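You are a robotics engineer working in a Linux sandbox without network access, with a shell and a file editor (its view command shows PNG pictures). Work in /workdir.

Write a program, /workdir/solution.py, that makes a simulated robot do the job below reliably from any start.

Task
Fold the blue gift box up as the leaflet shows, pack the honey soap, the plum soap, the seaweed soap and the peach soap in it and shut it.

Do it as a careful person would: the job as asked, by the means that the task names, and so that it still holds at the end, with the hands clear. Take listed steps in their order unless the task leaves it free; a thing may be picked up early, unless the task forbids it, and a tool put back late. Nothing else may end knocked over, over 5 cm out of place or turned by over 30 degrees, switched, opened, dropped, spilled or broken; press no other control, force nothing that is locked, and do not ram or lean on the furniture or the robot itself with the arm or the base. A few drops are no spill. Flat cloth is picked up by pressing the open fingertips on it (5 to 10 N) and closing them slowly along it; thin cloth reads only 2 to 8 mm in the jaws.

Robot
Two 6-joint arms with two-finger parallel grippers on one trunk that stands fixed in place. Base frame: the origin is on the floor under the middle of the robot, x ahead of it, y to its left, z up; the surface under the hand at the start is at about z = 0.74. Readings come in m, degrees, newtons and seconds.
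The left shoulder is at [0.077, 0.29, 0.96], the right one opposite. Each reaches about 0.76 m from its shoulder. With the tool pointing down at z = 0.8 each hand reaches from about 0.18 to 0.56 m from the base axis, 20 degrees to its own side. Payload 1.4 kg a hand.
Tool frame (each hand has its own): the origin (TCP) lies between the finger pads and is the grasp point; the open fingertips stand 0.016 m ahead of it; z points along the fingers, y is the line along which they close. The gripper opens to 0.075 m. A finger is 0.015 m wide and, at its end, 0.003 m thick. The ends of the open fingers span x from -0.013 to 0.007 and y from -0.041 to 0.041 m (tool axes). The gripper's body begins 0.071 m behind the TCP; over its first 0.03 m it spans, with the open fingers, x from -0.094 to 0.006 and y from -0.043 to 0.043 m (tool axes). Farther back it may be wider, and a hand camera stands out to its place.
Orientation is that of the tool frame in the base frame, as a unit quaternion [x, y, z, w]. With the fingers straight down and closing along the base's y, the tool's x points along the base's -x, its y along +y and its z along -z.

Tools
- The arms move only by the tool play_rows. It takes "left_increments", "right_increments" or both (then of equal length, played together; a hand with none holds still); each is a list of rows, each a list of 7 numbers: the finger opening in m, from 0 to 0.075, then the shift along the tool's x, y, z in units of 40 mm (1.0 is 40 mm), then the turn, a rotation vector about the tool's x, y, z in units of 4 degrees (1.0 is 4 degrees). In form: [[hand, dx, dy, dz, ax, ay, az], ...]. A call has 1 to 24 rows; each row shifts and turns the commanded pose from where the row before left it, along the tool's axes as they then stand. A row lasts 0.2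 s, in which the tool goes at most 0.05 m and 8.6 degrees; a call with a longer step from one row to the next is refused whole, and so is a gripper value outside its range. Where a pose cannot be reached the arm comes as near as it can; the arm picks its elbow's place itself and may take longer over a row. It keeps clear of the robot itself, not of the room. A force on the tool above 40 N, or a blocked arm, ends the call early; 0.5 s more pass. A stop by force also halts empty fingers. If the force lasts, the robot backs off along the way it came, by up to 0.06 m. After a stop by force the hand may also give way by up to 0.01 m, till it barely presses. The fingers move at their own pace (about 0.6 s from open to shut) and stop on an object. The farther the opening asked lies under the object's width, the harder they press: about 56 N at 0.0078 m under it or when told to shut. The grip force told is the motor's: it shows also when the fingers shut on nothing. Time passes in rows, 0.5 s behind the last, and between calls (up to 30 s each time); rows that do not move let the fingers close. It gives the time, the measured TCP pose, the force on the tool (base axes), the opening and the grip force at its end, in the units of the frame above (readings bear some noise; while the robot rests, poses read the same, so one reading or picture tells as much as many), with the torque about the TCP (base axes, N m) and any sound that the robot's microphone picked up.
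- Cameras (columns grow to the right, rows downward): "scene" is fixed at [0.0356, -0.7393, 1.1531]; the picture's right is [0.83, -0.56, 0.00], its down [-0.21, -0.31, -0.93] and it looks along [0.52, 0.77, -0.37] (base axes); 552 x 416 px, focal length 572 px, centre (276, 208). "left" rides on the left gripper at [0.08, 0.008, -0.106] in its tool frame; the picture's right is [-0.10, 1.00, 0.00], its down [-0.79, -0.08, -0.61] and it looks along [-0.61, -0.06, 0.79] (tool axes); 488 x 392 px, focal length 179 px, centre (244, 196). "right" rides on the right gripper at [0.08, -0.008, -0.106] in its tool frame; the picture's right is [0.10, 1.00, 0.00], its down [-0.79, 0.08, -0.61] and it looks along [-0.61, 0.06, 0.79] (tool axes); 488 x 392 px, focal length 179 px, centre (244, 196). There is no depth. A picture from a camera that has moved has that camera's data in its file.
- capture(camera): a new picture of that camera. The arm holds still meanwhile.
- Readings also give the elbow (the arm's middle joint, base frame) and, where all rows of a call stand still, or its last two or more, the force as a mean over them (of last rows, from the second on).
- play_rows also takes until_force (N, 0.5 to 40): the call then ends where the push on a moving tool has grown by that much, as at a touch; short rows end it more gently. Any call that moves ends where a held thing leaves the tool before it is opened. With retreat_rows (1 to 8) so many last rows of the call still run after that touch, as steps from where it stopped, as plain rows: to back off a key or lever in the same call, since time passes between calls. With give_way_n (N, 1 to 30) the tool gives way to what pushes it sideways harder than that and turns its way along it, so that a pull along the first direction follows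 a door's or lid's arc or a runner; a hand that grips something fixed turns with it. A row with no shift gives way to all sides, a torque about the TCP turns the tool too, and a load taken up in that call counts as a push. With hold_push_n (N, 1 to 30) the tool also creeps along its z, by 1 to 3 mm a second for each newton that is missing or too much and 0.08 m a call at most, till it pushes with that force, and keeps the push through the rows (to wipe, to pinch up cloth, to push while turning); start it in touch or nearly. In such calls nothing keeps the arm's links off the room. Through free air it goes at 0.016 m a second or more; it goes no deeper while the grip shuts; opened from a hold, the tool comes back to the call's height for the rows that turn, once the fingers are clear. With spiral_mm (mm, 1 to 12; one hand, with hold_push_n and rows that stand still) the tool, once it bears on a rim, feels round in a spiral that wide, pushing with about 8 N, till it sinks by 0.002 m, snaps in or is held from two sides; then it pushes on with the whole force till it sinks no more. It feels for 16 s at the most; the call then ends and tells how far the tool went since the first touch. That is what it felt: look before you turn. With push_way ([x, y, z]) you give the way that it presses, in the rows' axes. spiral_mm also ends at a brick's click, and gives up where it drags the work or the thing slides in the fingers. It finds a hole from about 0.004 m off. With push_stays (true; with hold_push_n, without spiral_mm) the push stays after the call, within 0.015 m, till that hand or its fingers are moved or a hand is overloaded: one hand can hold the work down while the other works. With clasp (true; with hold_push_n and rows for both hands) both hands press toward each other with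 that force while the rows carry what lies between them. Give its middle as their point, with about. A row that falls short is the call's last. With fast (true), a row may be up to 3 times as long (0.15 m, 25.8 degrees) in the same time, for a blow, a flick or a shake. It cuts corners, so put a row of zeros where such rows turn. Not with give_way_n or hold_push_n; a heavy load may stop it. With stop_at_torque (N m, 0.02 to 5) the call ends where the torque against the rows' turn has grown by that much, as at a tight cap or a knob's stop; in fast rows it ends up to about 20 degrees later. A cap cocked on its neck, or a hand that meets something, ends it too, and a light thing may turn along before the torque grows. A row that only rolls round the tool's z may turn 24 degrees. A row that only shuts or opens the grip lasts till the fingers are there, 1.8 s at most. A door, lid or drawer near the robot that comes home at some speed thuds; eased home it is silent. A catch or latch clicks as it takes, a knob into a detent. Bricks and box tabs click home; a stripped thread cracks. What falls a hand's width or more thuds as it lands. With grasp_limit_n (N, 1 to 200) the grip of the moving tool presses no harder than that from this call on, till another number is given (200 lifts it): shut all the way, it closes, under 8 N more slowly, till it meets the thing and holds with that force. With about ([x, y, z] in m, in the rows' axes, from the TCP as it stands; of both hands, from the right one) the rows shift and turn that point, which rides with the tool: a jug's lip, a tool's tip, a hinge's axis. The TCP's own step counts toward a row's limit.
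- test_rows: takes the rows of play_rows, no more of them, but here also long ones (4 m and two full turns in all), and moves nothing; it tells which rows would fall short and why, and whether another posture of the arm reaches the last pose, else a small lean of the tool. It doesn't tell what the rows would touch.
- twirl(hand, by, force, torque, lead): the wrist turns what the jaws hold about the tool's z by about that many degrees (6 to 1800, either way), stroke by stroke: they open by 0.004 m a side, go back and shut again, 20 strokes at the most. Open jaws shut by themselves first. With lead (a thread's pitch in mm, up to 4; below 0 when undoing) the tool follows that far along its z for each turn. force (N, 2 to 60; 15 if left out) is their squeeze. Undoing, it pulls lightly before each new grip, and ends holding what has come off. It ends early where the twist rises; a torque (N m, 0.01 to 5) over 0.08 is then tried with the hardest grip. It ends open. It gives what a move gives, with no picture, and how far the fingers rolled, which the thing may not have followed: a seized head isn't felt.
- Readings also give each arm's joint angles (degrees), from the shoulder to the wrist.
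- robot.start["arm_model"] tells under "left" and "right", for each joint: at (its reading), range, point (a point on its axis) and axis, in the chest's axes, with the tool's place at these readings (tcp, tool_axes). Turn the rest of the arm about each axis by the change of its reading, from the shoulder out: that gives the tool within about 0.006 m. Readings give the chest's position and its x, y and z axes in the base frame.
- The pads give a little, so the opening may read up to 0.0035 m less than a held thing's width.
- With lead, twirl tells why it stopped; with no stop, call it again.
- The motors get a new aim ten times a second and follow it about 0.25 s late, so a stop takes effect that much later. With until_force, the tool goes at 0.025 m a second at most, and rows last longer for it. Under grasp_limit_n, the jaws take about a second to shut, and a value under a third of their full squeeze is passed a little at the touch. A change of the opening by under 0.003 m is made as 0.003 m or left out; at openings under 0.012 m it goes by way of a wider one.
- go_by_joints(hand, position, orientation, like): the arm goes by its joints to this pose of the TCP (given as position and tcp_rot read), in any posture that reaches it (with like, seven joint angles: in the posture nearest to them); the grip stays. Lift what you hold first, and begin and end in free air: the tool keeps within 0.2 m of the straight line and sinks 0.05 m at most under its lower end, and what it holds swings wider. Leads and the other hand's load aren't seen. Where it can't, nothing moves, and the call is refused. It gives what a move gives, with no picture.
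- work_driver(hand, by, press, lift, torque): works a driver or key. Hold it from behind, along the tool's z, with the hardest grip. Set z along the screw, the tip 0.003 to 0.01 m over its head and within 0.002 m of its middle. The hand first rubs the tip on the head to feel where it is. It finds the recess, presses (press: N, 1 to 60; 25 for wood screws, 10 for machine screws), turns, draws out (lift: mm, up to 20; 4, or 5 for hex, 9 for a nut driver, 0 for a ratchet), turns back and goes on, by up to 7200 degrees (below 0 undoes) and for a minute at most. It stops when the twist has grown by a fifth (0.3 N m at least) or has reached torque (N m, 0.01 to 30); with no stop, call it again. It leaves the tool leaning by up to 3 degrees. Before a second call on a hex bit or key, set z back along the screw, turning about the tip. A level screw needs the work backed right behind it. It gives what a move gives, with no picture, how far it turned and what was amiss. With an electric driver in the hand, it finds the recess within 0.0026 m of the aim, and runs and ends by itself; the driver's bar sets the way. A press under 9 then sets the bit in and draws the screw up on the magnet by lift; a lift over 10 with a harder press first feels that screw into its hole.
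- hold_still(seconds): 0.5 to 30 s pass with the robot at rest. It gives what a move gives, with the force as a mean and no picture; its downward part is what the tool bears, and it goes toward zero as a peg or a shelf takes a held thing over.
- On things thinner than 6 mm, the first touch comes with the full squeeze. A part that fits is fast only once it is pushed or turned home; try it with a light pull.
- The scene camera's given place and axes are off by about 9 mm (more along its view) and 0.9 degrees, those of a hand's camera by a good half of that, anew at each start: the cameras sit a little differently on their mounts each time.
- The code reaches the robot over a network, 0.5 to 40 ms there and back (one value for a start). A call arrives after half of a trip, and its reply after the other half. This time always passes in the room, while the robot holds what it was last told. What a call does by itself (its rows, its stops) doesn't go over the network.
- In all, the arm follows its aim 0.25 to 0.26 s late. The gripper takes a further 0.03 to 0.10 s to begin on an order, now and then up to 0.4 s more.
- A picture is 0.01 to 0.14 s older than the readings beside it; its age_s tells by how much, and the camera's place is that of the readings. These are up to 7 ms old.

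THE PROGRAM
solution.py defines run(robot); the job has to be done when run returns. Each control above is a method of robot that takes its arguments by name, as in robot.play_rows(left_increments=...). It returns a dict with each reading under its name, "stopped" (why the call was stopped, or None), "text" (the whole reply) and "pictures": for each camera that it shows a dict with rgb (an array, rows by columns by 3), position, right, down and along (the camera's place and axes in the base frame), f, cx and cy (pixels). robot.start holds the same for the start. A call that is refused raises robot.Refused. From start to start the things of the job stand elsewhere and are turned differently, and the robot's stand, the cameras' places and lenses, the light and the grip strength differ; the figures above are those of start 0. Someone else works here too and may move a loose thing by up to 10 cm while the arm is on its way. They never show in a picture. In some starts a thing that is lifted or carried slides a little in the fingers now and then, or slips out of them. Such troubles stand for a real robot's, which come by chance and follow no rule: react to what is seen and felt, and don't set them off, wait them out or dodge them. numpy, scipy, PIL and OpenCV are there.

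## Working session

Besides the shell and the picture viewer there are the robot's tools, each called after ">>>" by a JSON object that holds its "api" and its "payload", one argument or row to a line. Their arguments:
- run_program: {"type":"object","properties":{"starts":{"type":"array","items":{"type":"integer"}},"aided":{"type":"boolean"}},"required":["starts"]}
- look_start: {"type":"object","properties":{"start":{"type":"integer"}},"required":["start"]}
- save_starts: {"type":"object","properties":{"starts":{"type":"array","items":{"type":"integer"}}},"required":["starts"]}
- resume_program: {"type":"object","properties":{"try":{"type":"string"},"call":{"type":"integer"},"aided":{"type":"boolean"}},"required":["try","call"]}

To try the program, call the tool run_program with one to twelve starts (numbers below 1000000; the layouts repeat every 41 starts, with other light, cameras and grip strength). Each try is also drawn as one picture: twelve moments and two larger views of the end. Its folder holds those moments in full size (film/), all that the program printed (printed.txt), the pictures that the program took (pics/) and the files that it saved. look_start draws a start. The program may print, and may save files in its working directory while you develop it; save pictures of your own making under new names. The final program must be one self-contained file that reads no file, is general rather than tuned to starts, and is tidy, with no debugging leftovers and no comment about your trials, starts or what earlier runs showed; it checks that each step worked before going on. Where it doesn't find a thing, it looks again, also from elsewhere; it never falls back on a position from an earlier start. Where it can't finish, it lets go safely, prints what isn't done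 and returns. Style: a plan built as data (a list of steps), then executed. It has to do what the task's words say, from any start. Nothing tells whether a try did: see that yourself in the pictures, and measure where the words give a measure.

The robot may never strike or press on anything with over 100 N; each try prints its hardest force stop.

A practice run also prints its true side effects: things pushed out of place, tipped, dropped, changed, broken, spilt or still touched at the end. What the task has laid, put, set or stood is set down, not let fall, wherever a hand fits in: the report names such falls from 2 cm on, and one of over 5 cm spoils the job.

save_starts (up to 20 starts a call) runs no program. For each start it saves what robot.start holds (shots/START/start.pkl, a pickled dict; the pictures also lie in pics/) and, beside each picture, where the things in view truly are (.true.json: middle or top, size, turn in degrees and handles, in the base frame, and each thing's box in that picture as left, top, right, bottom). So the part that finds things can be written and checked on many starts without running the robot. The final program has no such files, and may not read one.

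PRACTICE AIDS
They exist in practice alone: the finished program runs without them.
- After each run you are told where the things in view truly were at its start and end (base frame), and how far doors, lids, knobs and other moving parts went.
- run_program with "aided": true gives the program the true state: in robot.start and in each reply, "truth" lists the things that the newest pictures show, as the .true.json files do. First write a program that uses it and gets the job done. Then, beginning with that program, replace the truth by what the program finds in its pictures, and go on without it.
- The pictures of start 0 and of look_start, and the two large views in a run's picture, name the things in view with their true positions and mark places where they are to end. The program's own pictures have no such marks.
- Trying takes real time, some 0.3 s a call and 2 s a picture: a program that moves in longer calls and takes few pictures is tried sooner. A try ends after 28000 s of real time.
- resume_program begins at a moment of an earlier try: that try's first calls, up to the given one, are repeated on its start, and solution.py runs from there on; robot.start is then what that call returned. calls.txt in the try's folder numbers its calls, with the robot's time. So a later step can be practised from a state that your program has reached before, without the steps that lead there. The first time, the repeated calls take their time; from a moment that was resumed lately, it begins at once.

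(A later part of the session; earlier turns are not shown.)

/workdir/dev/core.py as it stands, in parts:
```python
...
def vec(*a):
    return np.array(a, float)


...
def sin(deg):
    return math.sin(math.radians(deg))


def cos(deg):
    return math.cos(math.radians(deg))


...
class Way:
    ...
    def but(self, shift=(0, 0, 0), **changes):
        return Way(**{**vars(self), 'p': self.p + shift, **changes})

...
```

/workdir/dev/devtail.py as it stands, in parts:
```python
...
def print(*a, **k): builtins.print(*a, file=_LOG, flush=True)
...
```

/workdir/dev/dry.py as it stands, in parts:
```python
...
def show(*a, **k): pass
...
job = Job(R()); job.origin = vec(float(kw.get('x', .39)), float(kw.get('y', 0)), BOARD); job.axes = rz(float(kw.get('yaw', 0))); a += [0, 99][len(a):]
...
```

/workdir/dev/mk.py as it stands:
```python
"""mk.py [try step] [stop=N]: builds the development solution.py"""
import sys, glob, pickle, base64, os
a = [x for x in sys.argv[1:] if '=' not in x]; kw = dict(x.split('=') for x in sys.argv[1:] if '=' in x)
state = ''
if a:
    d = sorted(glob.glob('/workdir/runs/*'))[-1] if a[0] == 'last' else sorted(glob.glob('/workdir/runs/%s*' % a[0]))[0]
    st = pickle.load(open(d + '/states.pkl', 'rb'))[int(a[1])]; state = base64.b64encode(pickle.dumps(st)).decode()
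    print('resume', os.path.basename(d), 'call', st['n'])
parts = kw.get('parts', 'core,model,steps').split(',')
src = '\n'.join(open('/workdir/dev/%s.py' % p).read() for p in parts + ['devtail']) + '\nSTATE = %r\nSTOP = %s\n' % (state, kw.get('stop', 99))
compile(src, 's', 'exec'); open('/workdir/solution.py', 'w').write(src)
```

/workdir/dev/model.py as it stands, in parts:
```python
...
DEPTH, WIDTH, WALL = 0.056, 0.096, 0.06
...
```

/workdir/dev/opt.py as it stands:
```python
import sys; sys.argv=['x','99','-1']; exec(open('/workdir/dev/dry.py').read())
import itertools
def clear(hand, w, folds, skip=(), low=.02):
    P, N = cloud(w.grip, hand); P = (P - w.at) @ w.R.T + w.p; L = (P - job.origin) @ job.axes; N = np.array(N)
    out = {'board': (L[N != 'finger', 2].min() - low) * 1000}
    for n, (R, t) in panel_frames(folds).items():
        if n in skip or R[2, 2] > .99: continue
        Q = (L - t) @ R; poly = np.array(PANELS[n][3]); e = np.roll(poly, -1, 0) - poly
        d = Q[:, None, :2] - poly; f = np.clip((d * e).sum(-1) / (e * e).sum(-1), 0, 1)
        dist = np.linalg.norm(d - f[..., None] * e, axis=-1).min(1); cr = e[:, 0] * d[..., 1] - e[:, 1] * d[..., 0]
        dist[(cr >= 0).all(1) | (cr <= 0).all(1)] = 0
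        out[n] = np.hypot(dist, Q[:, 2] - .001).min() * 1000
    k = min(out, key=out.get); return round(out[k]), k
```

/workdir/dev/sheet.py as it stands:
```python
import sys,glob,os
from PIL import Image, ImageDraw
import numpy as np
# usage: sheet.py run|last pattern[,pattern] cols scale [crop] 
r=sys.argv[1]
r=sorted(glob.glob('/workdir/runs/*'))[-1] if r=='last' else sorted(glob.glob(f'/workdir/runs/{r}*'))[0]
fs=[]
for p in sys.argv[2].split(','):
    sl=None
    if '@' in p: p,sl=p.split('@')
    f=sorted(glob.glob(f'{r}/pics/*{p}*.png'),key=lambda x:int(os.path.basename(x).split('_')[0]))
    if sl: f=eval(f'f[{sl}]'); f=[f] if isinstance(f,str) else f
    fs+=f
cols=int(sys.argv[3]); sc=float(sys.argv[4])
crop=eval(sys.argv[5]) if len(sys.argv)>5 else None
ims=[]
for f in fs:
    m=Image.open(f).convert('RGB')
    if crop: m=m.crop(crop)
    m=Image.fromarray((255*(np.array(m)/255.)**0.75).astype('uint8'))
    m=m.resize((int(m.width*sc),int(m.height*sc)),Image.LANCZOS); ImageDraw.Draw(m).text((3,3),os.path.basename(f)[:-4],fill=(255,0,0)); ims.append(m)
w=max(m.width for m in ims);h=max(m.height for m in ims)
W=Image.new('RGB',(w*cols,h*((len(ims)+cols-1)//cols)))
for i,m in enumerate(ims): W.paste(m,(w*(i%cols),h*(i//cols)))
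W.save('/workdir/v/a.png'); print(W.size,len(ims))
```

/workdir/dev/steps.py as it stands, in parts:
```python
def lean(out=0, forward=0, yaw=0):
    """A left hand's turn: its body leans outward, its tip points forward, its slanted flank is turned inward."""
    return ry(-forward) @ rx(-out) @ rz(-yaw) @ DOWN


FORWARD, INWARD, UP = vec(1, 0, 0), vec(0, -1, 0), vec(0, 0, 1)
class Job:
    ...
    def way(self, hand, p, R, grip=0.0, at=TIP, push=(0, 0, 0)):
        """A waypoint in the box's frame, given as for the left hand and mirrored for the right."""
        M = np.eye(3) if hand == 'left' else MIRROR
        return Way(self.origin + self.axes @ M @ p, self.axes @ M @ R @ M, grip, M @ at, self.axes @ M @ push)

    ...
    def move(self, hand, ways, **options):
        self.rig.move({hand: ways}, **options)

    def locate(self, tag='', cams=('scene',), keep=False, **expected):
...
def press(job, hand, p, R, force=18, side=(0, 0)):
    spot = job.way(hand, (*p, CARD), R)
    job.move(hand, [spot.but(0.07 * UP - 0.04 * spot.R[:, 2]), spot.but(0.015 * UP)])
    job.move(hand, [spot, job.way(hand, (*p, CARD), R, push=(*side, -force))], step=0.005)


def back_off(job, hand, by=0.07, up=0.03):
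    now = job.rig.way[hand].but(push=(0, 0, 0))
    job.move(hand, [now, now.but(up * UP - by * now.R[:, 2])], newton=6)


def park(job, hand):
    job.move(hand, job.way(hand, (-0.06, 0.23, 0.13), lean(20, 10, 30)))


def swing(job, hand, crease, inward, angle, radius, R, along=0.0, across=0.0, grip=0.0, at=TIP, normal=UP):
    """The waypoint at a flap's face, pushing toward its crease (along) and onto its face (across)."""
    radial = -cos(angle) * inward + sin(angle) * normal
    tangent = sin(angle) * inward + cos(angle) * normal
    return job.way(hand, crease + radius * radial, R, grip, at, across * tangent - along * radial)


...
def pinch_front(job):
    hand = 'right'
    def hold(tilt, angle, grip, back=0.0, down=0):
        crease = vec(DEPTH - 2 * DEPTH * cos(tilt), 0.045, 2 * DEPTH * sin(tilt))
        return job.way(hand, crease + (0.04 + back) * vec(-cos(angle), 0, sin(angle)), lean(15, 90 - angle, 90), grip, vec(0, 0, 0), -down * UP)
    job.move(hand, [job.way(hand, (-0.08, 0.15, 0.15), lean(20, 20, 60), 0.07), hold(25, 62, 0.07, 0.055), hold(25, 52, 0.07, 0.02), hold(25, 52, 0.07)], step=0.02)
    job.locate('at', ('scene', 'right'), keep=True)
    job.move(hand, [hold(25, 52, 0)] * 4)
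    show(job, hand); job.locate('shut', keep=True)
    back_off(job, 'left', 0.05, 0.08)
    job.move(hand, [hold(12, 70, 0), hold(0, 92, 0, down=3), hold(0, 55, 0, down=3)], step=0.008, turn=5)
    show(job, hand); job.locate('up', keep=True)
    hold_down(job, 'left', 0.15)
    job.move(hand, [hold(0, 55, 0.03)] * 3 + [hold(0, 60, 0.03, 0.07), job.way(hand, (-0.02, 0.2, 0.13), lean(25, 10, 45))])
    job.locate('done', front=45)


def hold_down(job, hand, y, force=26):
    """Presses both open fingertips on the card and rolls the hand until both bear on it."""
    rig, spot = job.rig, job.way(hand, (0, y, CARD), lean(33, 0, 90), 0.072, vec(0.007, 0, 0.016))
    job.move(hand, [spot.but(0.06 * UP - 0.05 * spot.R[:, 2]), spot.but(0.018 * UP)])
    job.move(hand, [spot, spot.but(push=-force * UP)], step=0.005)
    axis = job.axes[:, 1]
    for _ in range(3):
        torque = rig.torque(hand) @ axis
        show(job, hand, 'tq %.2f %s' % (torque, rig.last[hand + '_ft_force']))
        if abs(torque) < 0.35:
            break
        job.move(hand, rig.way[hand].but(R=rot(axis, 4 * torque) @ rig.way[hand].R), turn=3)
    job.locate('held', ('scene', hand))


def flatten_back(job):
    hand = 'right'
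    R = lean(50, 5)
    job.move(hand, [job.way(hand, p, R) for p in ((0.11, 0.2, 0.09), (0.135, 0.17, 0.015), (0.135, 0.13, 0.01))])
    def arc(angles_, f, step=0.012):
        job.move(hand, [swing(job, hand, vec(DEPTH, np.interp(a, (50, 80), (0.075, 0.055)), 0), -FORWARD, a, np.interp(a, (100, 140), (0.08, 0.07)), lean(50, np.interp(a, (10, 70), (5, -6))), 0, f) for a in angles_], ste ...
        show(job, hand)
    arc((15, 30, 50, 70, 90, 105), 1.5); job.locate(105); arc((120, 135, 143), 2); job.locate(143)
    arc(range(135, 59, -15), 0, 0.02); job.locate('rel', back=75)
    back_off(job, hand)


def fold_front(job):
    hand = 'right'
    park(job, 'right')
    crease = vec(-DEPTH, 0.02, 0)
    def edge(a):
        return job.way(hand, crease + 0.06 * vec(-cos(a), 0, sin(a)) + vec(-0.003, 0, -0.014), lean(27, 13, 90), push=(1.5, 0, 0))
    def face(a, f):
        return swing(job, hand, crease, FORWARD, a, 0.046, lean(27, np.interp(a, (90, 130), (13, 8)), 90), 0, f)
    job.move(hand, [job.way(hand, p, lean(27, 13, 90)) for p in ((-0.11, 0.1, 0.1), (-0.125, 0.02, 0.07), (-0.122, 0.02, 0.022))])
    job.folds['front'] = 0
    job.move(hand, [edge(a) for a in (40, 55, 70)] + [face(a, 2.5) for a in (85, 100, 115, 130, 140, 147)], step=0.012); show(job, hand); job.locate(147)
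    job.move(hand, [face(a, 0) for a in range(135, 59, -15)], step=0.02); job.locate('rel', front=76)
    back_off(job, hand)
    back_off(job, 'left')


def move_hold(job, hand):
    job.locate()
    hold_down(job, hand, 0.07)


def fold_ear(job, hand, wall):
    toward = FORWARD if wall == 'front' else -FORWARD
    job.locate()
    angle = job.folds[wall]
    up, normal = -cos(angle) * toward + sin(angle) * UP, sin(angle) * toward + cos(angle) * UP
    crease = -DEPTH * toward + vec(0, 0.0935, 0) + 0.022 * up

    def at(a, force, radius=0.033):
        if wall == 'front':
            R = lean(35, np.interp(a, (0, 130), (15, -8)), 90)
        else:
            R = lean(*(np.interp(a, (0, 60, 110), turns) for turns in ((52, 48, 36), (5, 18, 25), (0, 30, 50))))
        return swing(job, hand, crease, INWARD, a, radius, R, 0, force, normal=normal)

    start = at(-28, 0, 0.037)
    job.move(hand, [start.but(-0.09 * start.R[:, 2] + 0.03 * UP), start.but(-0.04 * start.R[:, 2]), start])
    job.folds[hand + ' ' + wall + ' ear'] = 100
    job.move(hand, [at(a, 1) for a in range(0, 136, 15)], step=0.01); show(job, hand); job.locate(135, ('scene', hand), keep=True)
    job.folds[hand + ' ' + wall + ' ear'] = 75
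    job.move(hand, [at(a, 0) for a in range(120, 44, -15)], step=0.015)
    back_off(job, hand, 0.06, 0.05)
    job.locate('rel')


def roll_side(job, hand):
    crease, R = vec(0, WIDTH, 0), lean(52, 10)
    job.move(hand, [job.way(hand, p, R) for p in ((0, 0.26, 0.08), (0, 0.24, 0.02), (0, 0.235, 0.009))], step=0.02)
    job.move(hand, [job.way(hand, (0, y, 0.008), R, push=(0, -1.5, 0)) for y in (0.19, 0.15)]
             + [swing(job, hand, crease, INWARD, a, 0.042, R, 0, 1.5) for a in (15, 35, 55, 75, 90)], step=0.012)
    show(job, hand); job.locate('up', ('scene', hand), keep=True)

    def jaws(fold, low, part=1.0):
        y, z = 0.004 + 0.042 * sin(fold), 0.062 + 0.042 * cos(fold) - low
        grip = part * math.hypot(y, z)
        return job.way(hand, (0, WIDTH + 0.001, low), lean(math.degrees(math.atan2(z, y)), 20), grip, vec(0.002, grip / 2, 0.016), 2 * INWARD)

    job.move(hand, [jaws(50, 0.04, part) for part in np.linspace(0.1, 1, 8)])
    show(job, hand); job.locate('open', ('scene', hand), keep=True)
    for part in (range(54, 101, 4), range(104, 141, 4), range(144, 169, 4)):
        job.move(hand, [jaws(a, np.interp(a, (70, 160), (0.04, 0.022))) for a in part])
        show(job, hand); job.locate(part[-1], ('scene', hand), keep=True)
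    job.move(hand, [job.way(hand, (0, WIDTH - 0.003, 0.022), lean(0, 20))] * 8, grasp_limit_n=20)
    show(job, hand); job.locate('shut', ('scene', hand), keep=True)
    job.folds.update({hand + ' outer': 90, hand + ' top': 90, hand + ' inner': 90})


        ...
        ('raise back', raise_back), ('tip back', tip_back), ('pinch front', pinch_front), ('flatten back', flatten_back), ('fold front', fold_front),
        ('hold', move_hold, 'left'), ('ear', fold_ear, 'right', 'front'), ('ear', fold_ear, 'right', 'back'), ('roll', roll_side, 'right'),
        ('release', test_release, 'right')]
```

>>> {"api": "resume_program", "payload": {
  "try": "034_start23",
  "call": 127,
  "aided": true
}}

```text
start 23: the program ran to its end; ended at 248 s after 5 calls; force stops 1, the hardest at 40 N; side effects: gift box left side is still touched; gift box right dust is still touched; picture: runs/036_start23/film.png
truly, at the start (base frame, m): blue gift box middle [0.444, -0.01, 0.75], turned -90.0 degrees; honey soap middle [0.576, 0.369, 0.758], turned -109.0 degrees; blue gift box inside top [0.448, -0.01, 0.751], turned -90.0 degrees; plum soap middle [0.37, -0.324, 0.758], turned -51.0 degrees; seaweed soap middle [0.493, 0.327, 0.758], turned 129.0 degrees; peach soap middle [0.5, -0.272, 0.758], turned 41.0 degrees; blue gift box right front ear middle [0.36, -0.128, 0.75], turned to -0.0 degrees (shut 90.0, open 0.0); blue gift box front wall middle [0.358, -0.01, 0.75], turned to 0.0 degrees (shut 90.0, open 0.0); blue gift box right outer wall middle [0.444, -0.136, 0.75], turned to 0.0 degrees (shut 90.0, open 0.0); blue gift box right wall top middle [0.444, -0.168, 0.75], turned to -0.0 degrees (shut 90.0, open 0.0); blue gift box left front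 ear middle [0.36, 0.108, 0.75], turned to -0.0 degrees (shut 90.0, open 0.0); blue gift box right inner wall middle [0.444, -0.2, 0.75], turned to -0.0 degrees (shut 90.0, open 0.0); blue gift box left outer wall middle [0.444, 0.116, 0.75], turned to 0.0 degrees (shut 90.0, open 0.0); blue gift box right back ear middle [0.528, -0.128, 0.75], turned to 0.0 degrees (shut 90.0, open 0.0); blue gift box back wall middle [0.53, -0.01, 0.75], turned to -0.0 degrees (shut 90.0, open 0.0); gift box work board middle [0.528, -0.01, 0.744], turned -90.0 degrees
truly, at the end (base frame, m): blue gift box middle [0.356, -0.008, 0.77], turned -103.0 degrees; honey soap middle [0.576, 0.369, 0.758], turned -109.0 degrees; blue gift box inside top [0.36, -0.009, 0.771], turned -103.0 degrees; plum soap middle [0.37, -0.324, 0.758], turned -51.0 degrees; seaweed soap middle [0.493, 0.327, 0.758], turned 129.0 degrees; peach soap middle [0.5, -0.272, 0.758], turned 41.0 degrees; blue gift box left wall top middle [0.391, 0.145, 0.75], turned to 1.3 degrees (shut 90.0, open 0.0); blue gift box left outer wall middle [0.384, 0.114, 0.753], turned to 5.2 degrees (shut 90.0, open 0.0); blue gift box left inner wall middle [0.398, 0.174, 0.761], turned to 23.7 degrees (shut 90.0, open 0.0); blue gift box right lid wing middle [0.45, -0.122, 0.885], turned to 27.1 degrees (shut 90.0, open 0.0); blue gift box left back ear middle [0.454, 0.093, 0.774], turned to 0.2 degrees (shut 90.0, open 0.0); blue gift box lid middle [0.481, -0.022, 0.861], turned to 1.2 degrees (shut 90.0, open 0.0); blue gift box right back ear middle [0.402, -0.134, 0.811], turned to 0.1 degrees (shut 90.0, open 0.0); blue gift box left front ear middle [0.306, 0.126, 0.767], turned to 2.0 degrees (shut 90.0, open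 0.0); blue gift box back wall middle [0.429, -0.021, 0.794], turned to 52.4 degrees (shut 90.0, open 0.0); blue gift box tuck flap middle [0.53, -0.022, 0.926], turned to 0.1 degrees (shut 90.0, open 0.0)
truly, parts that move: blue gift box right front ear turns from 90 (shut) to 0 (open) degrees: -0 at the start, -0 to -0 on the way, 0 at the end; blue gift box front wall turns from 90 (shut) to 0 (open) degrees: 0 at the start, 0 to 0 on the way, 0 at the end; blue gift box right outer wall turns from 90 (shut) to 0 (open) degrees: 0 at the start, 0 to 0 on the way, -0 at the end; blue gift box right wall top turns from 90 (shut) to 0 (open) degrees: -0 at the start, -0 to 1 on the way, 1 at the end; blue gift box left front ear turns from 90 (shut) to 0 (open) degrees: -0 at the start, -0 to 2 on the way, 2 at the end; blue gift box right inner wall turns from 90 (shut) to 0 (open) degrees: -0 at the start, -0 to 20 on the way, 20 at the end; blue gift box left outer wall turns from 90 (shut) to 0 (open) degrees: 0 at the start, -0.1 to 5.2 on the way, 5.2 at the end; blue gift box right back ear turns from 90 (shut) to 0 (open) degrees: 0 at the start, 0 to 0.1 on the way, 0.1 at the end
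```

```bash
cd /workdir; dev/log | cut -c1-170
```

```text
STEP 7 flatten back #127
   NOTE 129 stops so far: 1, the hardest at 40 N
   NOTE 129 stopped in row 18 (left hand): the force on the tool passed its limit at 40 N (the readings are from after the stop); the commanded pose is now the me
FAILED Trouble('a move ended early: stopped in row 18 (left hand): the force on the tool passed its limit at 40 N (the readings are from after the stop); the commanded po
[('flatten_back', 'arc((15, 30, 50, 70, 90, 105), 1.5); job.locate(105); arc((120, 135, 1'), ('arc', 'job.move(hand, [swing(job, hand, vec(DEPTH, np.interp(a, (50, 80), (
  #132 end bw=52 fw=55 lfe=2 liw=24 low=5 lwt=1 l=1 riw=20 rlw=27 [0.356, -0.008, 0.77] -103.0 9
```

```bash
cd /workdir; python3 - <<'E'
s=open('dev/steps.py').read()
a=s.index("    def arc(angles_"); b=s.index("def fold_front")
s=s[:a]+'''    def arc(points, across, along=0, step=0.012):
        job.move(hand, [swing(job, hand, vec(DEPTH, np.interp(a, (50, 80), (0.075, 0.06)), 0), -FORWARD, a, r, lean(50, np.interp(a, (10, 70), (5, -6))), along, across) for a, r in points], step=step)
        show(job, hand)
    arc(((20, 0.085), (35, 0.092), (50, 0.096), (62, 0.096)), 1); job.locate(62, keep=True)
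    arc(((63, 0.082), (68, 0.074)), 1, 1.5, 0.006); job.locate(68, keep=True)
    arc(((80, 0.074),), 1.5, 1.5); job.locate(80, keep=True)
    arc(((90, 0.074), (105, 0.073)), 1.5, 1.5); job.locate(105)
    arc(((120, 0.072), (135, 0.07), (143, 0.07)), 2); job.locate(143)
    arc([(a, 0.072) for a in range(135, 59, -15)], 0, 0, 0.02); job.locate('rel', back=75)
    back_off(job, hand)


'''+s[b:]
open('dev/steps.py','w').write(s)
E
python3 dev/dry.py 7 7 | tail -3; python3 dev/mk.py 034_start23 7
```

```text
   stroke 18 [0, 0] 1
7 flatten back
    back_off 44 {'r palm/right wing': 6}
resume 034_start23 call 127
```

>>> {"api": "resume_program", "payload": {
  "try": "034_start23",
  "call": 127,
  "aided": true
}}

```text
start 23: the program ran to its end; ended at 259 s after 18 calls; force stops 0; side effects: gift box left side is still touched; gift box left inner is still touched; picture: runs/037_start23/film.png
truly, at the start (base frame, m): blue gift box middle [0.444, -0.01, 0.75], turned -90.0 degrees; honey soap middle [0.576, 0.369, 0.758], turned -109.0 degrees; blue gift box inside top [0.448, -0.01, 0.751], turned -90.0 degrees; plum soap middle [0.37, -0.324, 0.758], turned -51.0 degrees; seaweed soap middle [0.493, 0.327, 0.758], turned 129.0 degrees; peach soap middle [0.5, -0.272, 0.758], turned 41.0 degrees; blue gift box right front ear middle [0.36, -0.128, 0.75], turned to -0.0 degrees (shut 90.0, open 0.0); blue gift box front wall middle [0.358, -0.01, 0.75], turned to 0.0 degrees (shut 90.0, open 0.0); blue gift box right outer wall middle [0.444, -0.136, 0.75], turned to 0.0 degrees (shut 90.0, open 0.0); blue gift box right wall top middle [0.444, -0.168, 0.75], turned to -0.0 degrees (shut 90.0, open 0.0); blue gift box left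 front ear middle [0.36, 0.108, 0.75], turned to -0.0 degrees (shut 90.0, open 0.0); blue gift box right inner wall middle [0.444, -0.2, 0.75], turned to -0.0 degrees (shut 90.0, open 0.0); blue gift box left outer wall middle [0.444, 0.116, 0.75], turned to 0.0 degrees (shut 90.0, open 0.0); blue gift box right back ear middle [0.528, -0.128, 0.75], turned to 0.0 degrees (shut 90.0, open 0.0); blue gift box back wall middle [0.53, -0.01, 0.75], turned to -0.0 degrees (shut 90.0, open 0.0); gift box work board middle [0.528, -0.01, 0.744], turned -90.0 degrees
truly, at the end (base frame, m): blue gift box middle [0.347, -0.022, 0.75], turned -106.0 degrees; blue gift box inside top [0.351, -0.023, 0.751], turned -106.0 degrees; plum soap middle [0.37, -0.324, 0.758], turned -51.0 degrees; seaweed soap middle [0.493, 0.327, 0.758], turned 129.0 degrees; peach soap middle [0.5, -0.272, 0.758], turned 41.0 degrees; blue gift box left wall top middle [0.392, 0.13, 0.75], turned to 0.3 degrees (shut 90.0, open 0.0); blue gift box left inner wall middle [0.401, 0.16, 0.75], turned to -0.2 degrees (shut 90.0, open 0.0); blue gift box left outer wall middle [0.383, 0.099, 0.75], turned to -0.0 degrees (shut 90.0, open 0.0); blue gift box left front ear middle [0.306, 0.113, 0.768], turned to 1.4 degrees (shut 90.0, open 0.0); blue gift box left back ear middle [0.456, 0.069, 0.767], turned to -1.1 degrees (shut 90.0, open 0.0); blue gift box right inner wall middle [0.294, -0.203, 0.761], turned to 20.0 degrees (shut 90.0, open 0.0); blue gift box right wall top middle [0.302, -0.174, 0.75], turned to 1.1 degrees (shut 90.0, open 0.0); blue gift box left lid wing middle [0.521, 0.041, 0.821], turned to -1.3 degrees (shut 90.0, open 0.0); blue gift box right front ear middle [0.239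, -0.113, 0.768], turned to 0.0 degrees (shut 90.0, open 0.0); blue gift box right outer wall middle [0.312, -0.143, 0.75], turned to -0.0 degrees (shut 90.0, open 0.0); blue gift box front wall middle [0.271, 0.0, 0.768], turned to 38.4 degrees (shut 90.0, open 0.0)
truly, parts that move: blue gift box right front ear turns from 90 (shut) to 0 (open) degrees: -0 at the start, -0 to -0 on the way, 0 at the end; blue gift box front wall turns from 90 (shut) to 0 (open) degrees: 0 at the start, 0 to 38.4 on the way, 38.4 at the end; blue gift box right outer wall turns from 90 (shut) to 0 (open) degrees: 0 at the start, -0.1 to 0 on the way, -0 at the end; blue gift box right wall top turns from 90 (shut) to 0 (open) degrees: -0 at the start, -0 to 1.1 on the way, 1.1 at the end; blue gift box left front ear turns from 90 (shut) to 0 (open) degrees: -0 at the start, -0 to 1.4 on the way, 1.4 at the end; blue gift box right inner wall turns from 90 (shut) to 0 (open) degrees: -0 at the start, -0 to 20 on the way, 20 at the end; blue gift box left outer wall turns from 90 (shut) to 0 (open) degrees: 0 at the start, -0.1 to 4.5 on the way, -0 at the end; blue gift box right back ear turns from 90 (shut) to 0 (open) degrees: 0 at the start, 0 to 0.1 on the way, 0.1 at the end
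```

```bash
cd /workdir; dev/log | cut -c1-170
```

```text
STEP 7 flatten back #127
 t247  r [101. -69.  85.] err [ 4. -6. -3.] F [-0.8  1.7  0.1] g0.0
  #130 62 bw=48 fw=55 lfe=1 liw=24 low=4 lwt=5 l=-2 riw=20 rlw=40 [0.394, -0.014, 0.769] -90.0 9
 t249  r [ 84. -66.  69.] err [ 14. -15.  -5.] F [-3.   3.9 -1.3] g0.0
  #132 68 bw=53 fw=55 lfe=1 liw=24 low=3 lwt=2 l=-7 riw=20 rlw=54 [0.393, -0.015, 0.755] -90.0 3
 t250  r [ 69. -60.  73.] err [  0.  -8. -13.] F [-1.1  1.6  0.5] g0.0
  #134 80 bw=80 fw=55 lbe=-1 lfe=1 liw=24 low=2 lwt=2 riw=20 rlw=27 [0.393, -0.015, 0.753] -90.0 2
 t251  r [ 37. -60.  71.] err [17. -9. -9.] F [-3.7  1.4 -0.4] g0.0
  #136 105 bw=90 fw=55 lbe=-1 lfe=1 liw=24 low=2 lwt=2 l=-4 riw=20 rlw=27 [0.391, -0.016, 0.753] -91.0 2
 t253  r [  0. -60.  42.] err [21. -7. -6.] F [-4.4  1.  -0.4] g0.0
  #138 143 bw=89 fw=55 lbe=-1 lfe=1 liw=6 l=-4 riw=20 rlw=27 [0.363, -0.021, 0.75] -101.0 
 t255  r [ 92. -70.  62.] err [2. 0. 1.] F [ 0.   0.1 -0.1] g0.0
  #140 rel bw=63 fw=55 lbe=-1 lfe=1 l=2 riw=20 rlw=27 [0.347, -0.022, 0.751] -106.0 
STEP 8 fold front #141
   NOTE 142 right hand out of reach, approached as far as the arm can: row 8 (row 8: the arm would meet the robot's body; short by 0.022 m and 5.0 degrees)
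FAILED Trouble('a move ended early: out of reach')
[('fold_front', "park(job, 'right')"), ('park', 'job.move(hand, job.way(hand, (-0.06, 0.23, 0.13), lean(20, 10, 30)))')]
  #145 end bw=63 fw=38 lbe=-1 lfe=1 llw=-1 l=2 riw=20 rlw=28 rwt=1 [0.347, -0.022, 0.75] -106.0 
```

```bash
cd /workdir
python3 - <<'E'
s=open('dev/steps.py').read()
a=s.index("def hold_down"); b=s.index("def fold_ear")
s=s[:a]+'''def flatten_back(job):
    hand = 'right'
    R = lean(50, 5)
    job.move(hand, [job.way(hand, p, R) for p in ((0.11, 0.2, 0.09), (0.135, 0.17, 0.015), (0.135, 0.13, 0.012))])
    def arc(points, across, along=0, step=0.012):
        job.move(hand, [swing(job, hand, vec(DEPTH, 0.072, 0), -FORWARD, a, r, lean(50, np.interp(a, (10, 70), (5, -6))), along, across) for a, r in points], step=step)
        show(job, hand)
    arc(((20, 0.08), (40, 0.078), (60, 0.076), (80, 0.07), (95, 0.06), (110, 0.055)), 2); job.locate(110)
    arc(((120, 0.053), (135, 0.052), (146, 0.052)), 3); job.locate(146, ('scene', 'left'))
    arc([(a, 0.055) for a in range(135, 59, -15)], 0, 0, 0.02); job.locate('rel', back=75)
    back_off(job, hand)
    back_off(job, 'left')


def fold_front(job):
    hand = 'right'
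    job.locate()
    park(job, 'right')
    press(job, 'left', (0.036, 0.062), lean(33, 8, 90), 20)
    crease = vec(-DEPTH, 0.04, 0)
    def edge(a):
        return job.way(hand, crease + 0.06 * vec(-cos(a), 0, sin(a)) + vec(-0.003, 0, -0.014), lean(27, 13, 90), push=(1.5, 0, 0))
    def face(a, f):
        return swing(job, hand, crease, FORWARD, a, 0.046, lean(27, np.interp(a, (90, 130), (13, 8)), 90), 0, f)
    job.move(hand, [job.way(hand, p, lean(27, 13, 90)) for p in ((-0.11, 0.1, 0.1), (-0.125, 0.04, 0.07), (-0.122, 0.04, 0.022))])
    job.folds['front'] = 0
    job.move(hand, [edge(a) for a in (40, 55, 70)] + [face(a, 3) for a in (85, 100, 115, 130, 140, 149)], step=0.012); show(job, hand); job.locate(149)
    job.move(hand, [face(a, 0) for a in range(135, 59, -15)], step=0.02); job.locate('rel', front=76)
    back_off(job, hand, 0.05, 0.05)


'''+s[b:]
s=s.replace("hold_down(job, 'left', 0.15)","press(job, 'left', (-0.025, 0.062), lean(27, 30, 90), 20)")
s=s.replace("('hold', move_hold, 'left'), ","")
open('dev/steps.py','w').write(s)
E
python3 dev/dry.py 6 12 | tail -n +7; python3 dev/mk.py 032_start23 6
```

```text
6 pinch front
    press 38 {'GAP': -12}
    press 39 {'GAP': -2}
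    pinch_front 164 {'GAP': 8}
7 flatten back
    back_off 44 {'r finger/lid': 4, 'r palm/right wing': 3, 'r finger/right wing': 5}
    back_off 44 {'l palm/left front ear': 6}
8 fold front
    press 38 {'l palm/left wing': 8}
    press 39 {'l palm/left wing': 4, 'l wrist/tuck': 6}
    fold_front 194 {'GAP': 23}
    fold_front 195 {'GAP': 24}
    back_off 44 {'r finger/front': 4}
9 ear
    fold_ear 214 {'r finger/right front ear': 8}
    fold_ear 216 {'r finger/right front ear': 0}
    fold_ear 218 {'r finger/right front ear': 0}
    back_off 44 {'r finger/right front ear': 5}
10 ear
    fold_ear 214 {'r finger/right back ear': 4}
    fold_ear 216 {'r finger/right wing': 0, 'r palm/right wing': 0, 'r finger/right back ear': 0}
    fold_ear 218 {'r finger/right back ear': 0, 'r palm/right wing': 0, 'r finger/right wing': 0}
11 roll
    roll_side 225 {'r low palm': 25}
    roll_side 226 {'r low palm': 24, 'r finger/right inner': 0, 'r palm/right wing': 6}
    roll_side 235 {'r palm/right wing': 6}
    roll_side 238 {'r finger/right back ear': 7}
    roll_side 238 {'r finger/right front ear': 6, 'r finger/right back ear': 3}
    roll_side 238 {'r finger/right front ear': 4, 'r finger/right back ear': 2}
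    roll_side 240 {'r finger/right front ear': 4, 'r finger/right back ear': 6}
12 release
    test_release 246 {'r finger/right front ear': 4, 'r finger/right back ear': 3}
    back_off 44 {'r finger/right front ear': 4, 'r finger/right back ear': 3}
resume 032_start23 call 112
```

```bash
cd /workdir; python3 - <<'E'
s=open('dev/steps.py').read()
s=s.replace("2 * DEPTH * cos(tilt), 0.045,","2 * DEPTH * cos(tilt), 0.066,").replace("lean(15, 90 - angle, 90)","lean(20, 90 - angle, 90)")
s=s.replace("(-0.025, 0.062), lean(27, 30, 90)","(-0.022, 0.064), lean(30, 27, 90)").replace("(0.036, 0.062), lean(33, 8, 90)","(0.034, 0.064), lean(33, 12, 90)")
s=s.replace("crease = vec(-DEPTH, 0.04, 0)","crease = vec(-DEPTH, 0.05, 0)").replace("(-0.125, 0.04, 0.07), (-0.122, 0.04, 0.022)","(-0.125, 0.05, 0.07), (-0.122, 0.05, 0.022)")
open('dev/steps.py','w').write(s)
E
python3 dev/dry.py 6 8 | tail -n +7; python3 dev/mk.py 032_start23 6
```

```text
6 pinch front
    press 38 {'GAP': 23}
    press 39 {'GAP': 24}
7 flatten back
    back_off 44 {'r finger/lid': 4, 'r palm/right wing': 3, 'r finger/right wing': 5}
    back_off 44 {'l palm/left front ear': 4}
8 fold front
    back_off 44 {'r finger/front': 4}
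resume 032_start23 call 112
```

>>> {"api": "resume_program", "payload": {
  "try": "032_start23",
  "call": 112,
  "aided": true
}}

```text
start 23: the program ran to its end; ended at 313 s after 73 calls; force stops 0; side effects: gift box is still touched; gift box right inner is still touched; picture: runs/038_start23/film.png
truly, at the start (base frame, m): blue gift box middle [0.444, -0.01, 0.75], turned -90.0 degrees; honey soap middle [0.576, 0.369, 0.758], turned -109.0 degrees; blue gift box inside top [0.448, -0.01, 0.751], turned -90.0 degrees; plum soap middle [0.37, -0.324, 0.758], turned -51.0 degrees; seaweed soap middle [0.493, 0.327, 0.758], turned 129.0 degrees; peach soap middle [0.5, -0.272, 0.758], turned 41.0 degrees; blue gift box right front ear middle [0.36, -0.128, 0.75], turned to -0.0 degrees (shut 90.0, open 0.0); blue gift box front wall middle [0.358, -0.01, 0.75], turned to 0.0 degrees (shut 90.0, open 0.0); blue gift box right outer wall middle [0.444, -0.136, 0.75], turned to 0.0 degrees (shut 90.0, open 0.0); blue gift box right wall top middle [0.444, -0.168, 0.75], turned to -0.0 degrees (shut 90.0, open 0.0); blue gift box left front ear middle [0.36, 0.108, 0.75], turned to -0.0 degrees (shut 90.0, open 0.0); blue gift box right inner wall middle [0.444, -0.2, 0.75], turned to -0.0 degrees (shut 90.0, open 0.0); blue gift box left outer wall middle [0.444, 0.116, 0.75], turned to 0.0 degrees (shut 90.0, open 0.0); blue gift box right back ear middle [0.528, -0.128, 0.75], turned to 0.0 degrees (shut 90.0, open 0.0); blue gift box back wall middle [0.53, -0.01, 0.75], turned to -0.0 degrees (shut 90.0, open 0.0); gift box work board middle [0.528, -0.01, 0.744], turned -90.0 degrees
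truly, at the end (base frame, m): blue gift box middle [0.386, -0.014, 0.75], turned -95.0 degrees; blue gift box inside top [0.39, -0.014, 0.751], turned -95.0 degrees; plum soap middle [0.37, -0.324, 0.758], turned -51.0 degrees; seaweed soap middle [0.493, 0.327, 0.758], turned 129.0 degrees; peach soap middle [0.5, -0.272, 0.758], turned 41.0 degrees; blue gift box right inner wall middle [0.377, -0.105, 0.843], turned to 20.8 degrees (shut 90.0, open 0.0); blue gift box left outer wall middle [0.398, 0.111, 0.75], turned to 0.2 degrees (shut 90.0, open 0.0); blue gift box left back ear middle [0.474, 0.096, 0.769], turned to -1.2 degrees (shut 90.0, open 0.0); blue gift box right wall top middle [0.376, -0.114, 0.812], turned to 2.6 degrees (shut 90.0, open 0.0); blue gift box back wall middle [0.463, -0.021, 0.771], turned to 43.8 degrees (shut 90.0, open 0.0); blue gift box left wall top middle [0.401, 0.144, 0.75], turned to -0.2 degrees (shut 90.0, open 0.0); blue gift box right outer wall middle [0.376, -0.112, 0.78], turned to 85.3 degrees (shut 90.0, open 0.0); blue gift box left inner wall middle [0.404, 0.173, 0.762], turned to 23.7 degrees (shut 90.0, open 0.0); blue gift box left front ear middle [0.313, 0.112, 0.751], turned to 1.3 degrees (shut 90.0, open 0.0); gift box work board middle [0.528, -0.01, 0.744], turned -90.0 degrees; blue gift box right back ear middle [0.436, -0.113, 0.787], turned to 89.7 degrees (shut 90.0, open 0.0)
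truly, parts that move: blue gift box right front ear turns from 90 (shut) to 0 (open) degrees: -0 at the start, -6 to -0 on the way, 0 at the end; blue gift box front wall turns from 90 (shut) to 0 (open) degrees: 0 at the start, 0 to 55.3 on the way, 0.3 at the end; blue gift box right outer wall turns from 90 (shut) to 0 (open) degrees: 0 at the start, 0 to 144.5 on the way, 85.3 at the end; blue gift box right wall top turns from 90 (shut) to 0 (open) degrees: -0 at the start, -0 to 13.3 on the way, 2.6 at the end; blue gift box left front ear turns from 90 (shut) to 0 (open) degrees: -0 at the start, -0 to 1.6 on the way, 1.3 at the end; blue gift box right inner wall turns from 90 (shut) to 0 (open) degrees: -0 at the start, -0 to 40.8 on the way, 20.8 at the end; blue gift box left outer wall turns from 90 (shut) to 0 (open) degrees: 0 at the start, 0 to 0.4 on the way, 0.2 at the end; blue gift box right back ear turns from 90 (shut) to 0 (open) degrees: 0 at the start, -2.1 to 157.3 on the way, 89.7 at the end
```

```bash
cd /workdir; dev/log | cut -c1-170
```

```text
STEP 6 pinch front #112
  #115 at bw=29 liw=24 riw=20 rlw=26 rwt=1 [0.4, -0.012, 0.777] -90.0 29
 t224  r [-70. -66.  79.] err [3. 1. 4.] F [ 1.   0.5 -1.8] g1.1
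  #117 shut bw=29 fw=22 liw=24 riw=20 rlw=26 rwt=1 [0.4, -0.012, 0.777] -90.0 29
 t230  r [-79. -66.  33.] err [-3. -1. -2.] F [ 1.2 -0.  -3.1] g1.1
  #120 up bw=28 fw=55 liw=24 riw=20 rlw=26 rwt=1 [0.393, -0.015, 0.75] -91.0 
  #124 done bw=28 fw=42 liw=24 riw=20 rlw=26 rwt=1 [0.393, -0.015, 0.75] -91.0 
STEP 7 flatten back #124
   NOTE 126 the left forearm leant on something, up to 4 N
 t247  r [ 37. -72.  52.] err [ 2. -2. -1.] F [-1.9  0.8 -0.9] g0.0
  #127 110 bw=122 fw=41 liw=24 l=-3 riw=20 rlw=28 rwt=1 [0.395, -0.014, 0.75] -89.0 
 t248  r [ 13. -72.  29.] err [14. -1.  8.] F [-3.3  1.5 -4.9] g0.0
  #130 146 bw=138 fw=41 lbe=-2 liw=24 llw=-4 l=-11 rbe=-2 riw=20 rlw=28 rwt=1 [0.395, -0.014, 0.75] -89.0 
 t250  r [ 84. -72.  48.] err [-1.  1.  5.] F [ 0.1  0.3 -1. ] g0.0
  #132 rel bw=126 fw=41 lbe=-1 liw=24 llw=-1 l=3 rbe=-1 riw=20 rlw=28 rwt=1 [0.395, -0.014, 0.75] -89.0 
STEP 8 fold front #134
  #135  bw=126 fw=41 lbe=-1 liw=24 llw=-1 rbe=-1 riw=20 rlw=28 rwt=1 [0.394, -0.014, 0.75] -90.0 
 t267  r [-17. -50.  24.] err [ 3. -5. -2.] F [ 0.4  0.3 -1.1] g0.0
  #141 149 bw=63 fw=31 lbe=-1 liw=24 llw=-1 rbe=-1 riw=20 rlw=28 rwt=1 [0.385, -0.014, 0.75] -95.0 
  #143 rel bw=63 fw=31 lbe=-1 liw=24 llw=-1 rbe=-1 riw=20 rlw=28 rwt=1 [0.385, -0.014, 0.75] -95.0 
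STEP 9 ear #144
  #145  bw=63 fw=31 lbe=-1 liw=24 llw=-1 rbe=-1 riw=20 rlw=28 rwt=1 [0.385, -0.014, 0.75] -95.0 
 t275  r [-63. -70.  31.] err [-1. -0.  0.] F [-0.1  0.7 -1.1] g0.0
  #149 135 bw=61 lbe=-1 lfe=1 liw=24 llw=-1 rbe=-1 riw=20 rlw=28 rwt=1 [0.385, -0.014, 0.75] -95.0 
  #152 rel bw=61 lbe=-1 lfe=1 liw=24 llw=-1 rbe=-1 riw=20 rlw=28 rwt=1 [0.385, -0.014, 0.75] -95.0 
STEP 10 ear #152
  #153  bw=61 lbe=-1 lfe=1 liw=24 llw=-1 rbe=-1 riw=20 rlw=28 rwt=1 [0.385, -0.014, 0.75] -95.0 
 t287  r [ 46. -70.  31.] err [ 1. -3.  1.] F [ 1.4  1.7 -1.9] g0.0
  #157 135 bw=50 lbe=-1 lfe=1 liw=24 llw=-1 rbe=137 riw=20 rlw=58 rwt=1 [0.385, -0.014, 0.75] -95.0 
  #160 rel bw=50 lbe=-1 lfe=1 liw=24 llw=-1 rbe=69 riw=20 rlw=58 rwt=1 [0.386, -0.014, 0.75] -95.0 
STEP 11 roll #160
 t298  r [  0. -96.  42.] err [-0. -2. -1.] F [ 0.4  2.4 -0.5] g0.0
  #164 up bw=50 lbe=-1 lfe=1 liw=24 llw=-1 rbe=90 riw=21 rlw=58 row=90 rwt=3 [0.386, -0.014, 0.75] -95.0 
 t300  r [  0. -97.  40.] err [1. 3. 3.] F [ 0.3  1.1 -0.6] g61.4
  #167 open bw=50 lbe=-1 lfe=1 liw=24 llw=-1 rbe=117 riw=25 rlw=58 row=108 rwt=5 [0.386, -0.014, 0.75] -95.0 
 t303  r [  0. -97.  34.] err [ 3. 13. 10.] F [ 1.2  0.5 -3.2] g50.3
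  #170 98 bw=55 lbe=-1 lfe=1 liw=24 llw=-1 rbe=141 riw=34 rlw=58 row=124 rwt=9 [0.386, -0.014, 0.75] -95.0 
 t306  r [  0. -97.  26.] err [ 7. 30. 14.] F [ 1.4 -2.  -3.8] g31.1
  #173 140 bw=50 lbe=-1 lfe=1 liw=24 llw=-1 rbe=157 riw=41 rlw=58 row=138 rwt=13 [0.386, -0.014, 0.75] -95.0 
 t307  r [  0. -97.  22.] err [ 5. 11.  2.] F [ 0.1  0.1 -0. ] g12.9
  #176 168 bw=38 lbe=-1 lfe=1 liw=24 llw=-1 rbe=157 riw=22 rlw=58 row=144 rwt=3 [0.386, -0.014, 0.75] -95.0 
 t310  r [  0. -93.  22.] err [-0. -0. -2.] F [-0.2  0.   1.4] g0.0
  #179 shut bw=41 lbe=-1 lfe=1 liw=24 llw=-1 rbe=111 riw=21 rlw=58 row=106 rwt=3 [0.386, -0.014, 0.75] -95.0 
STEP 12 release #179
 t311  r [  0. -93.  22.] err [-2. -7. -3.] F [0.1 1.  0.7] g30.0
  #182 released bw=43 lbe=-1 lfe=1 liw=24 llw=-1 rbe=131 riw=21 rlw=58 row=122 rwt=3 [0.386, -0.014, 0.75] -95.0 
  #185 away bw=44 lbe=-1 lfe=1 liw=24 llw=-1 rbe=90 riw=21 rlw=58 row=85 rwt=3 [0.386, -0.014, 0.75] -95.0 
```

```bash
cd /workdir; python3 dev/sheet.py 038 "scene@-20:-12" 4 1.2 "(60,60,360,330)"
```

```text
(1440, 648) 8
```

View /workdir/v/a.png

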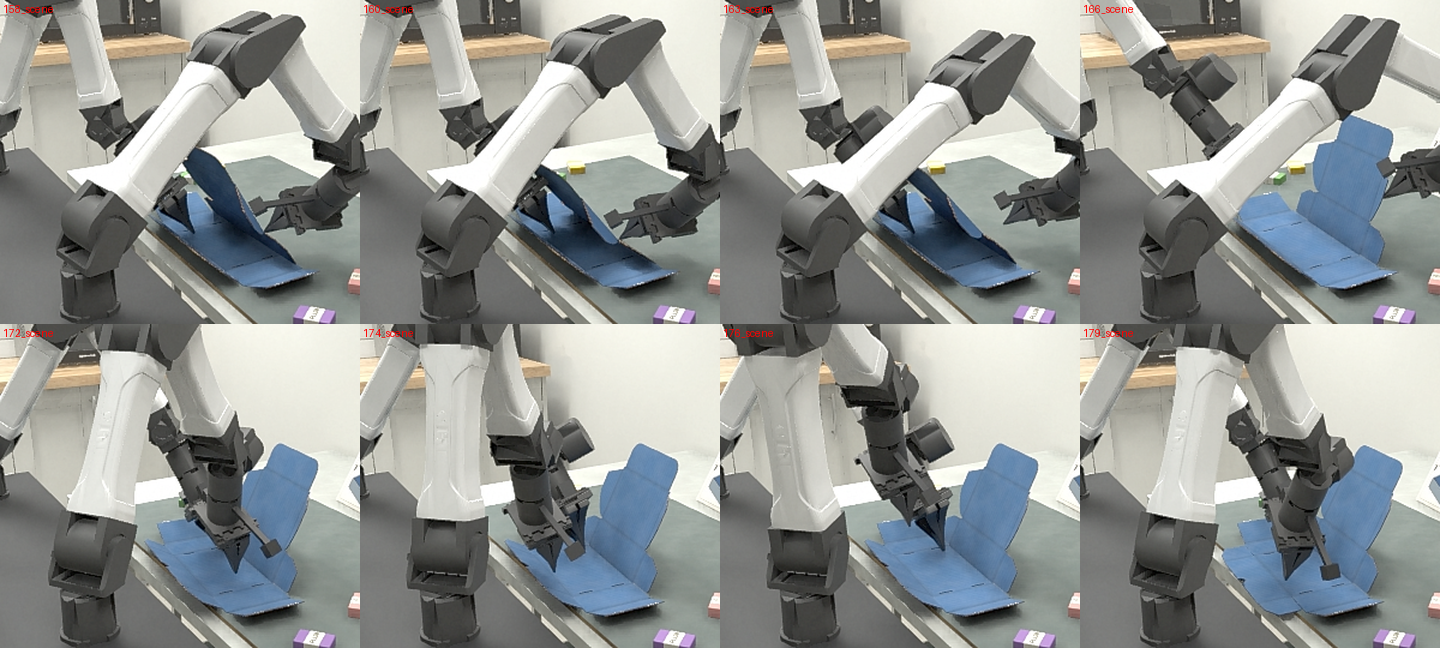

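```bash
cd /workdir
cat > /tmp/o.py <<'E'
exec(open('/workdir/dev/opt.py').read())
res=[]
for X,f,o,y in itertools.product((-.04,-.03,-.02,-.01),(10,15,20,25,30),(30,36),(90,70)):
    w=job.way('left',(X,.075,.002),lean(o,f,y))
    c=clear('left',w,{'front':55})
    for l in range(0,-50,-3):
        if clear('left',w,{'back':140,'lid':l},('left wing',))[0]>5 and all(clear('left',w,{'back':140,'lid':k},('left wing',))[0]>5 for k in range(l,-50,-6)): break
    res.append((l,c,X,f,o,y))
for r in sorted([r for r in res if r[1][0]>=8],reverse=True)[:10]: print(r)
E
python3 /tmp/o.py
```

```text
(-27, (9, 'left front ear'), -0.03, 25, 30, 90)
(-27, (8, 'left front ear'), -0.04, 20, 30, 90)
(-33, (13, 'left front ear'), -0.03, 20, 30, 90)
(-33, (12, 'board'), -0.03, 20, 36, 90)
(-33, (11, 'front'), -0.04, 15, 30, 90)
(-33, (10, 'front'), -0.04, 15, 36, 90)
(-39, (14, 'left front ear'), -0.03, 15, 30, 90)
(-39, (13, 'front'), -0.04, 10, 30, 90)
(-39, (13, 'board'), -0.03, 15, 36, 90)
(-39, (12, 'front'), -0.04, 10, 36, 90)
```

```bash
cd /workdir; python3 - <<'E'
s=open('dev/steps.py').read()
s=s.replace("(-0.022, 0.064), lean(30, 27, 90)","(-0.03, 0.07), lean(30, 20, 90)")
s=s.replace("def park(","def bear(job, hand, force):\n    job.move(hand, job.rig.way[hand].but(push=-force * UP), newton=5)\n\n\ndef park(")
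s=s.replace("""    arc([(a, 0.055) for a in range(135, 59, -15)], 0, 0, 0.02); job.locate('rel', back=75)
    back_off(job, hand)
    back_off(job, 'left')
""","""    arc(((130, 0.055), (115, 0.055)), 0); job.locate(115)
    bear(job, 'left', 3); job.locate('light')
    arc([(a, 0.055) for a in range(100, 54, -15)], 0); job.locate('rel', back=75)
    job.move(hand, job.way(hand, (0.1, 0.17, 0.09), lean(50, 0)))
    back_off(job, 'left', 0.03, 0.07)
""")
s=s.replace("""    job.move(hand, [face(a, 0) for a in range(135, 59, -15)], step=0.02); job.locate('rel', front=76)
    back_off(job, hand, 0.05, 0.05)
""","""    job.move(hand, [face(a, 0) for a in (130, 115)], step=0.012); job.locate(115)
    bear(job, 'left', 3); job.locate('light')
    job.move(hand, [face(a, 0) for a in range(100, 54, -15)], step=0.012); job.locate('rel', front=76)
    bear(job, 'left', 20)
    job.move(hand, [job.way(hand, p, lean(27, 13, 90)) for p in ((-0.095, 0.05, 0.045), (-0.1, 0.09, 0.09))])
""")
s=s.replace("[swing(job, hand, crease, INWARD, a, 0.042, R, 0, 1.5) for a in (15, 35, 55, 75, 90)]","[swing(job, hand, crease, INWARD, a, 0.044, lean(np.interp(a, (20, 80), (52, 70)), 10 + a / 9), 0, 1.5) for a in (15, 35, 55, 75, 88)]")
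s=s.replace("[jaws(50, 0.04, part) for part in np.linspace(0.1, 1, 8)]","[jaws(28, 0.044, part) for part in np.linspace(0.1, 1, 8)]")
s=s.replace("(range(54, 101, 4), range(104, 141, 4), range(144, 169, 4))","(range(32, 69, 4), range(72, 101, 4), range(104, 141, 4), range(144, 169, 4))").replace("np.interp(a, (70, 160), (0.04, 0.022))","np.interp(a, (50, 160), (0.044, 0.022))")
open('dev/steps.py','w').write(s)
E
python3 dev/dry.py 6 12 | tail -n +7 | grep -v "finger/right .* ear': .}" ; python3 dev/mk.py 032_start23 6
```

```text
6 pinch front
7 flatten back
8 fold front
9 ear
10 ear
    fold_ear 227 {'r finger/right back ear': 0, 'r palm/right wing': 0, 'r finger/right wing': 0}
11 roll
    roll_side 234 {'r low palm': 25}
    roll_side 235 {'r low palm': 24, 'r finger/right inner': 0, 'r palm/right inner': 6}
12 release
resume 032_start23 call 112
```

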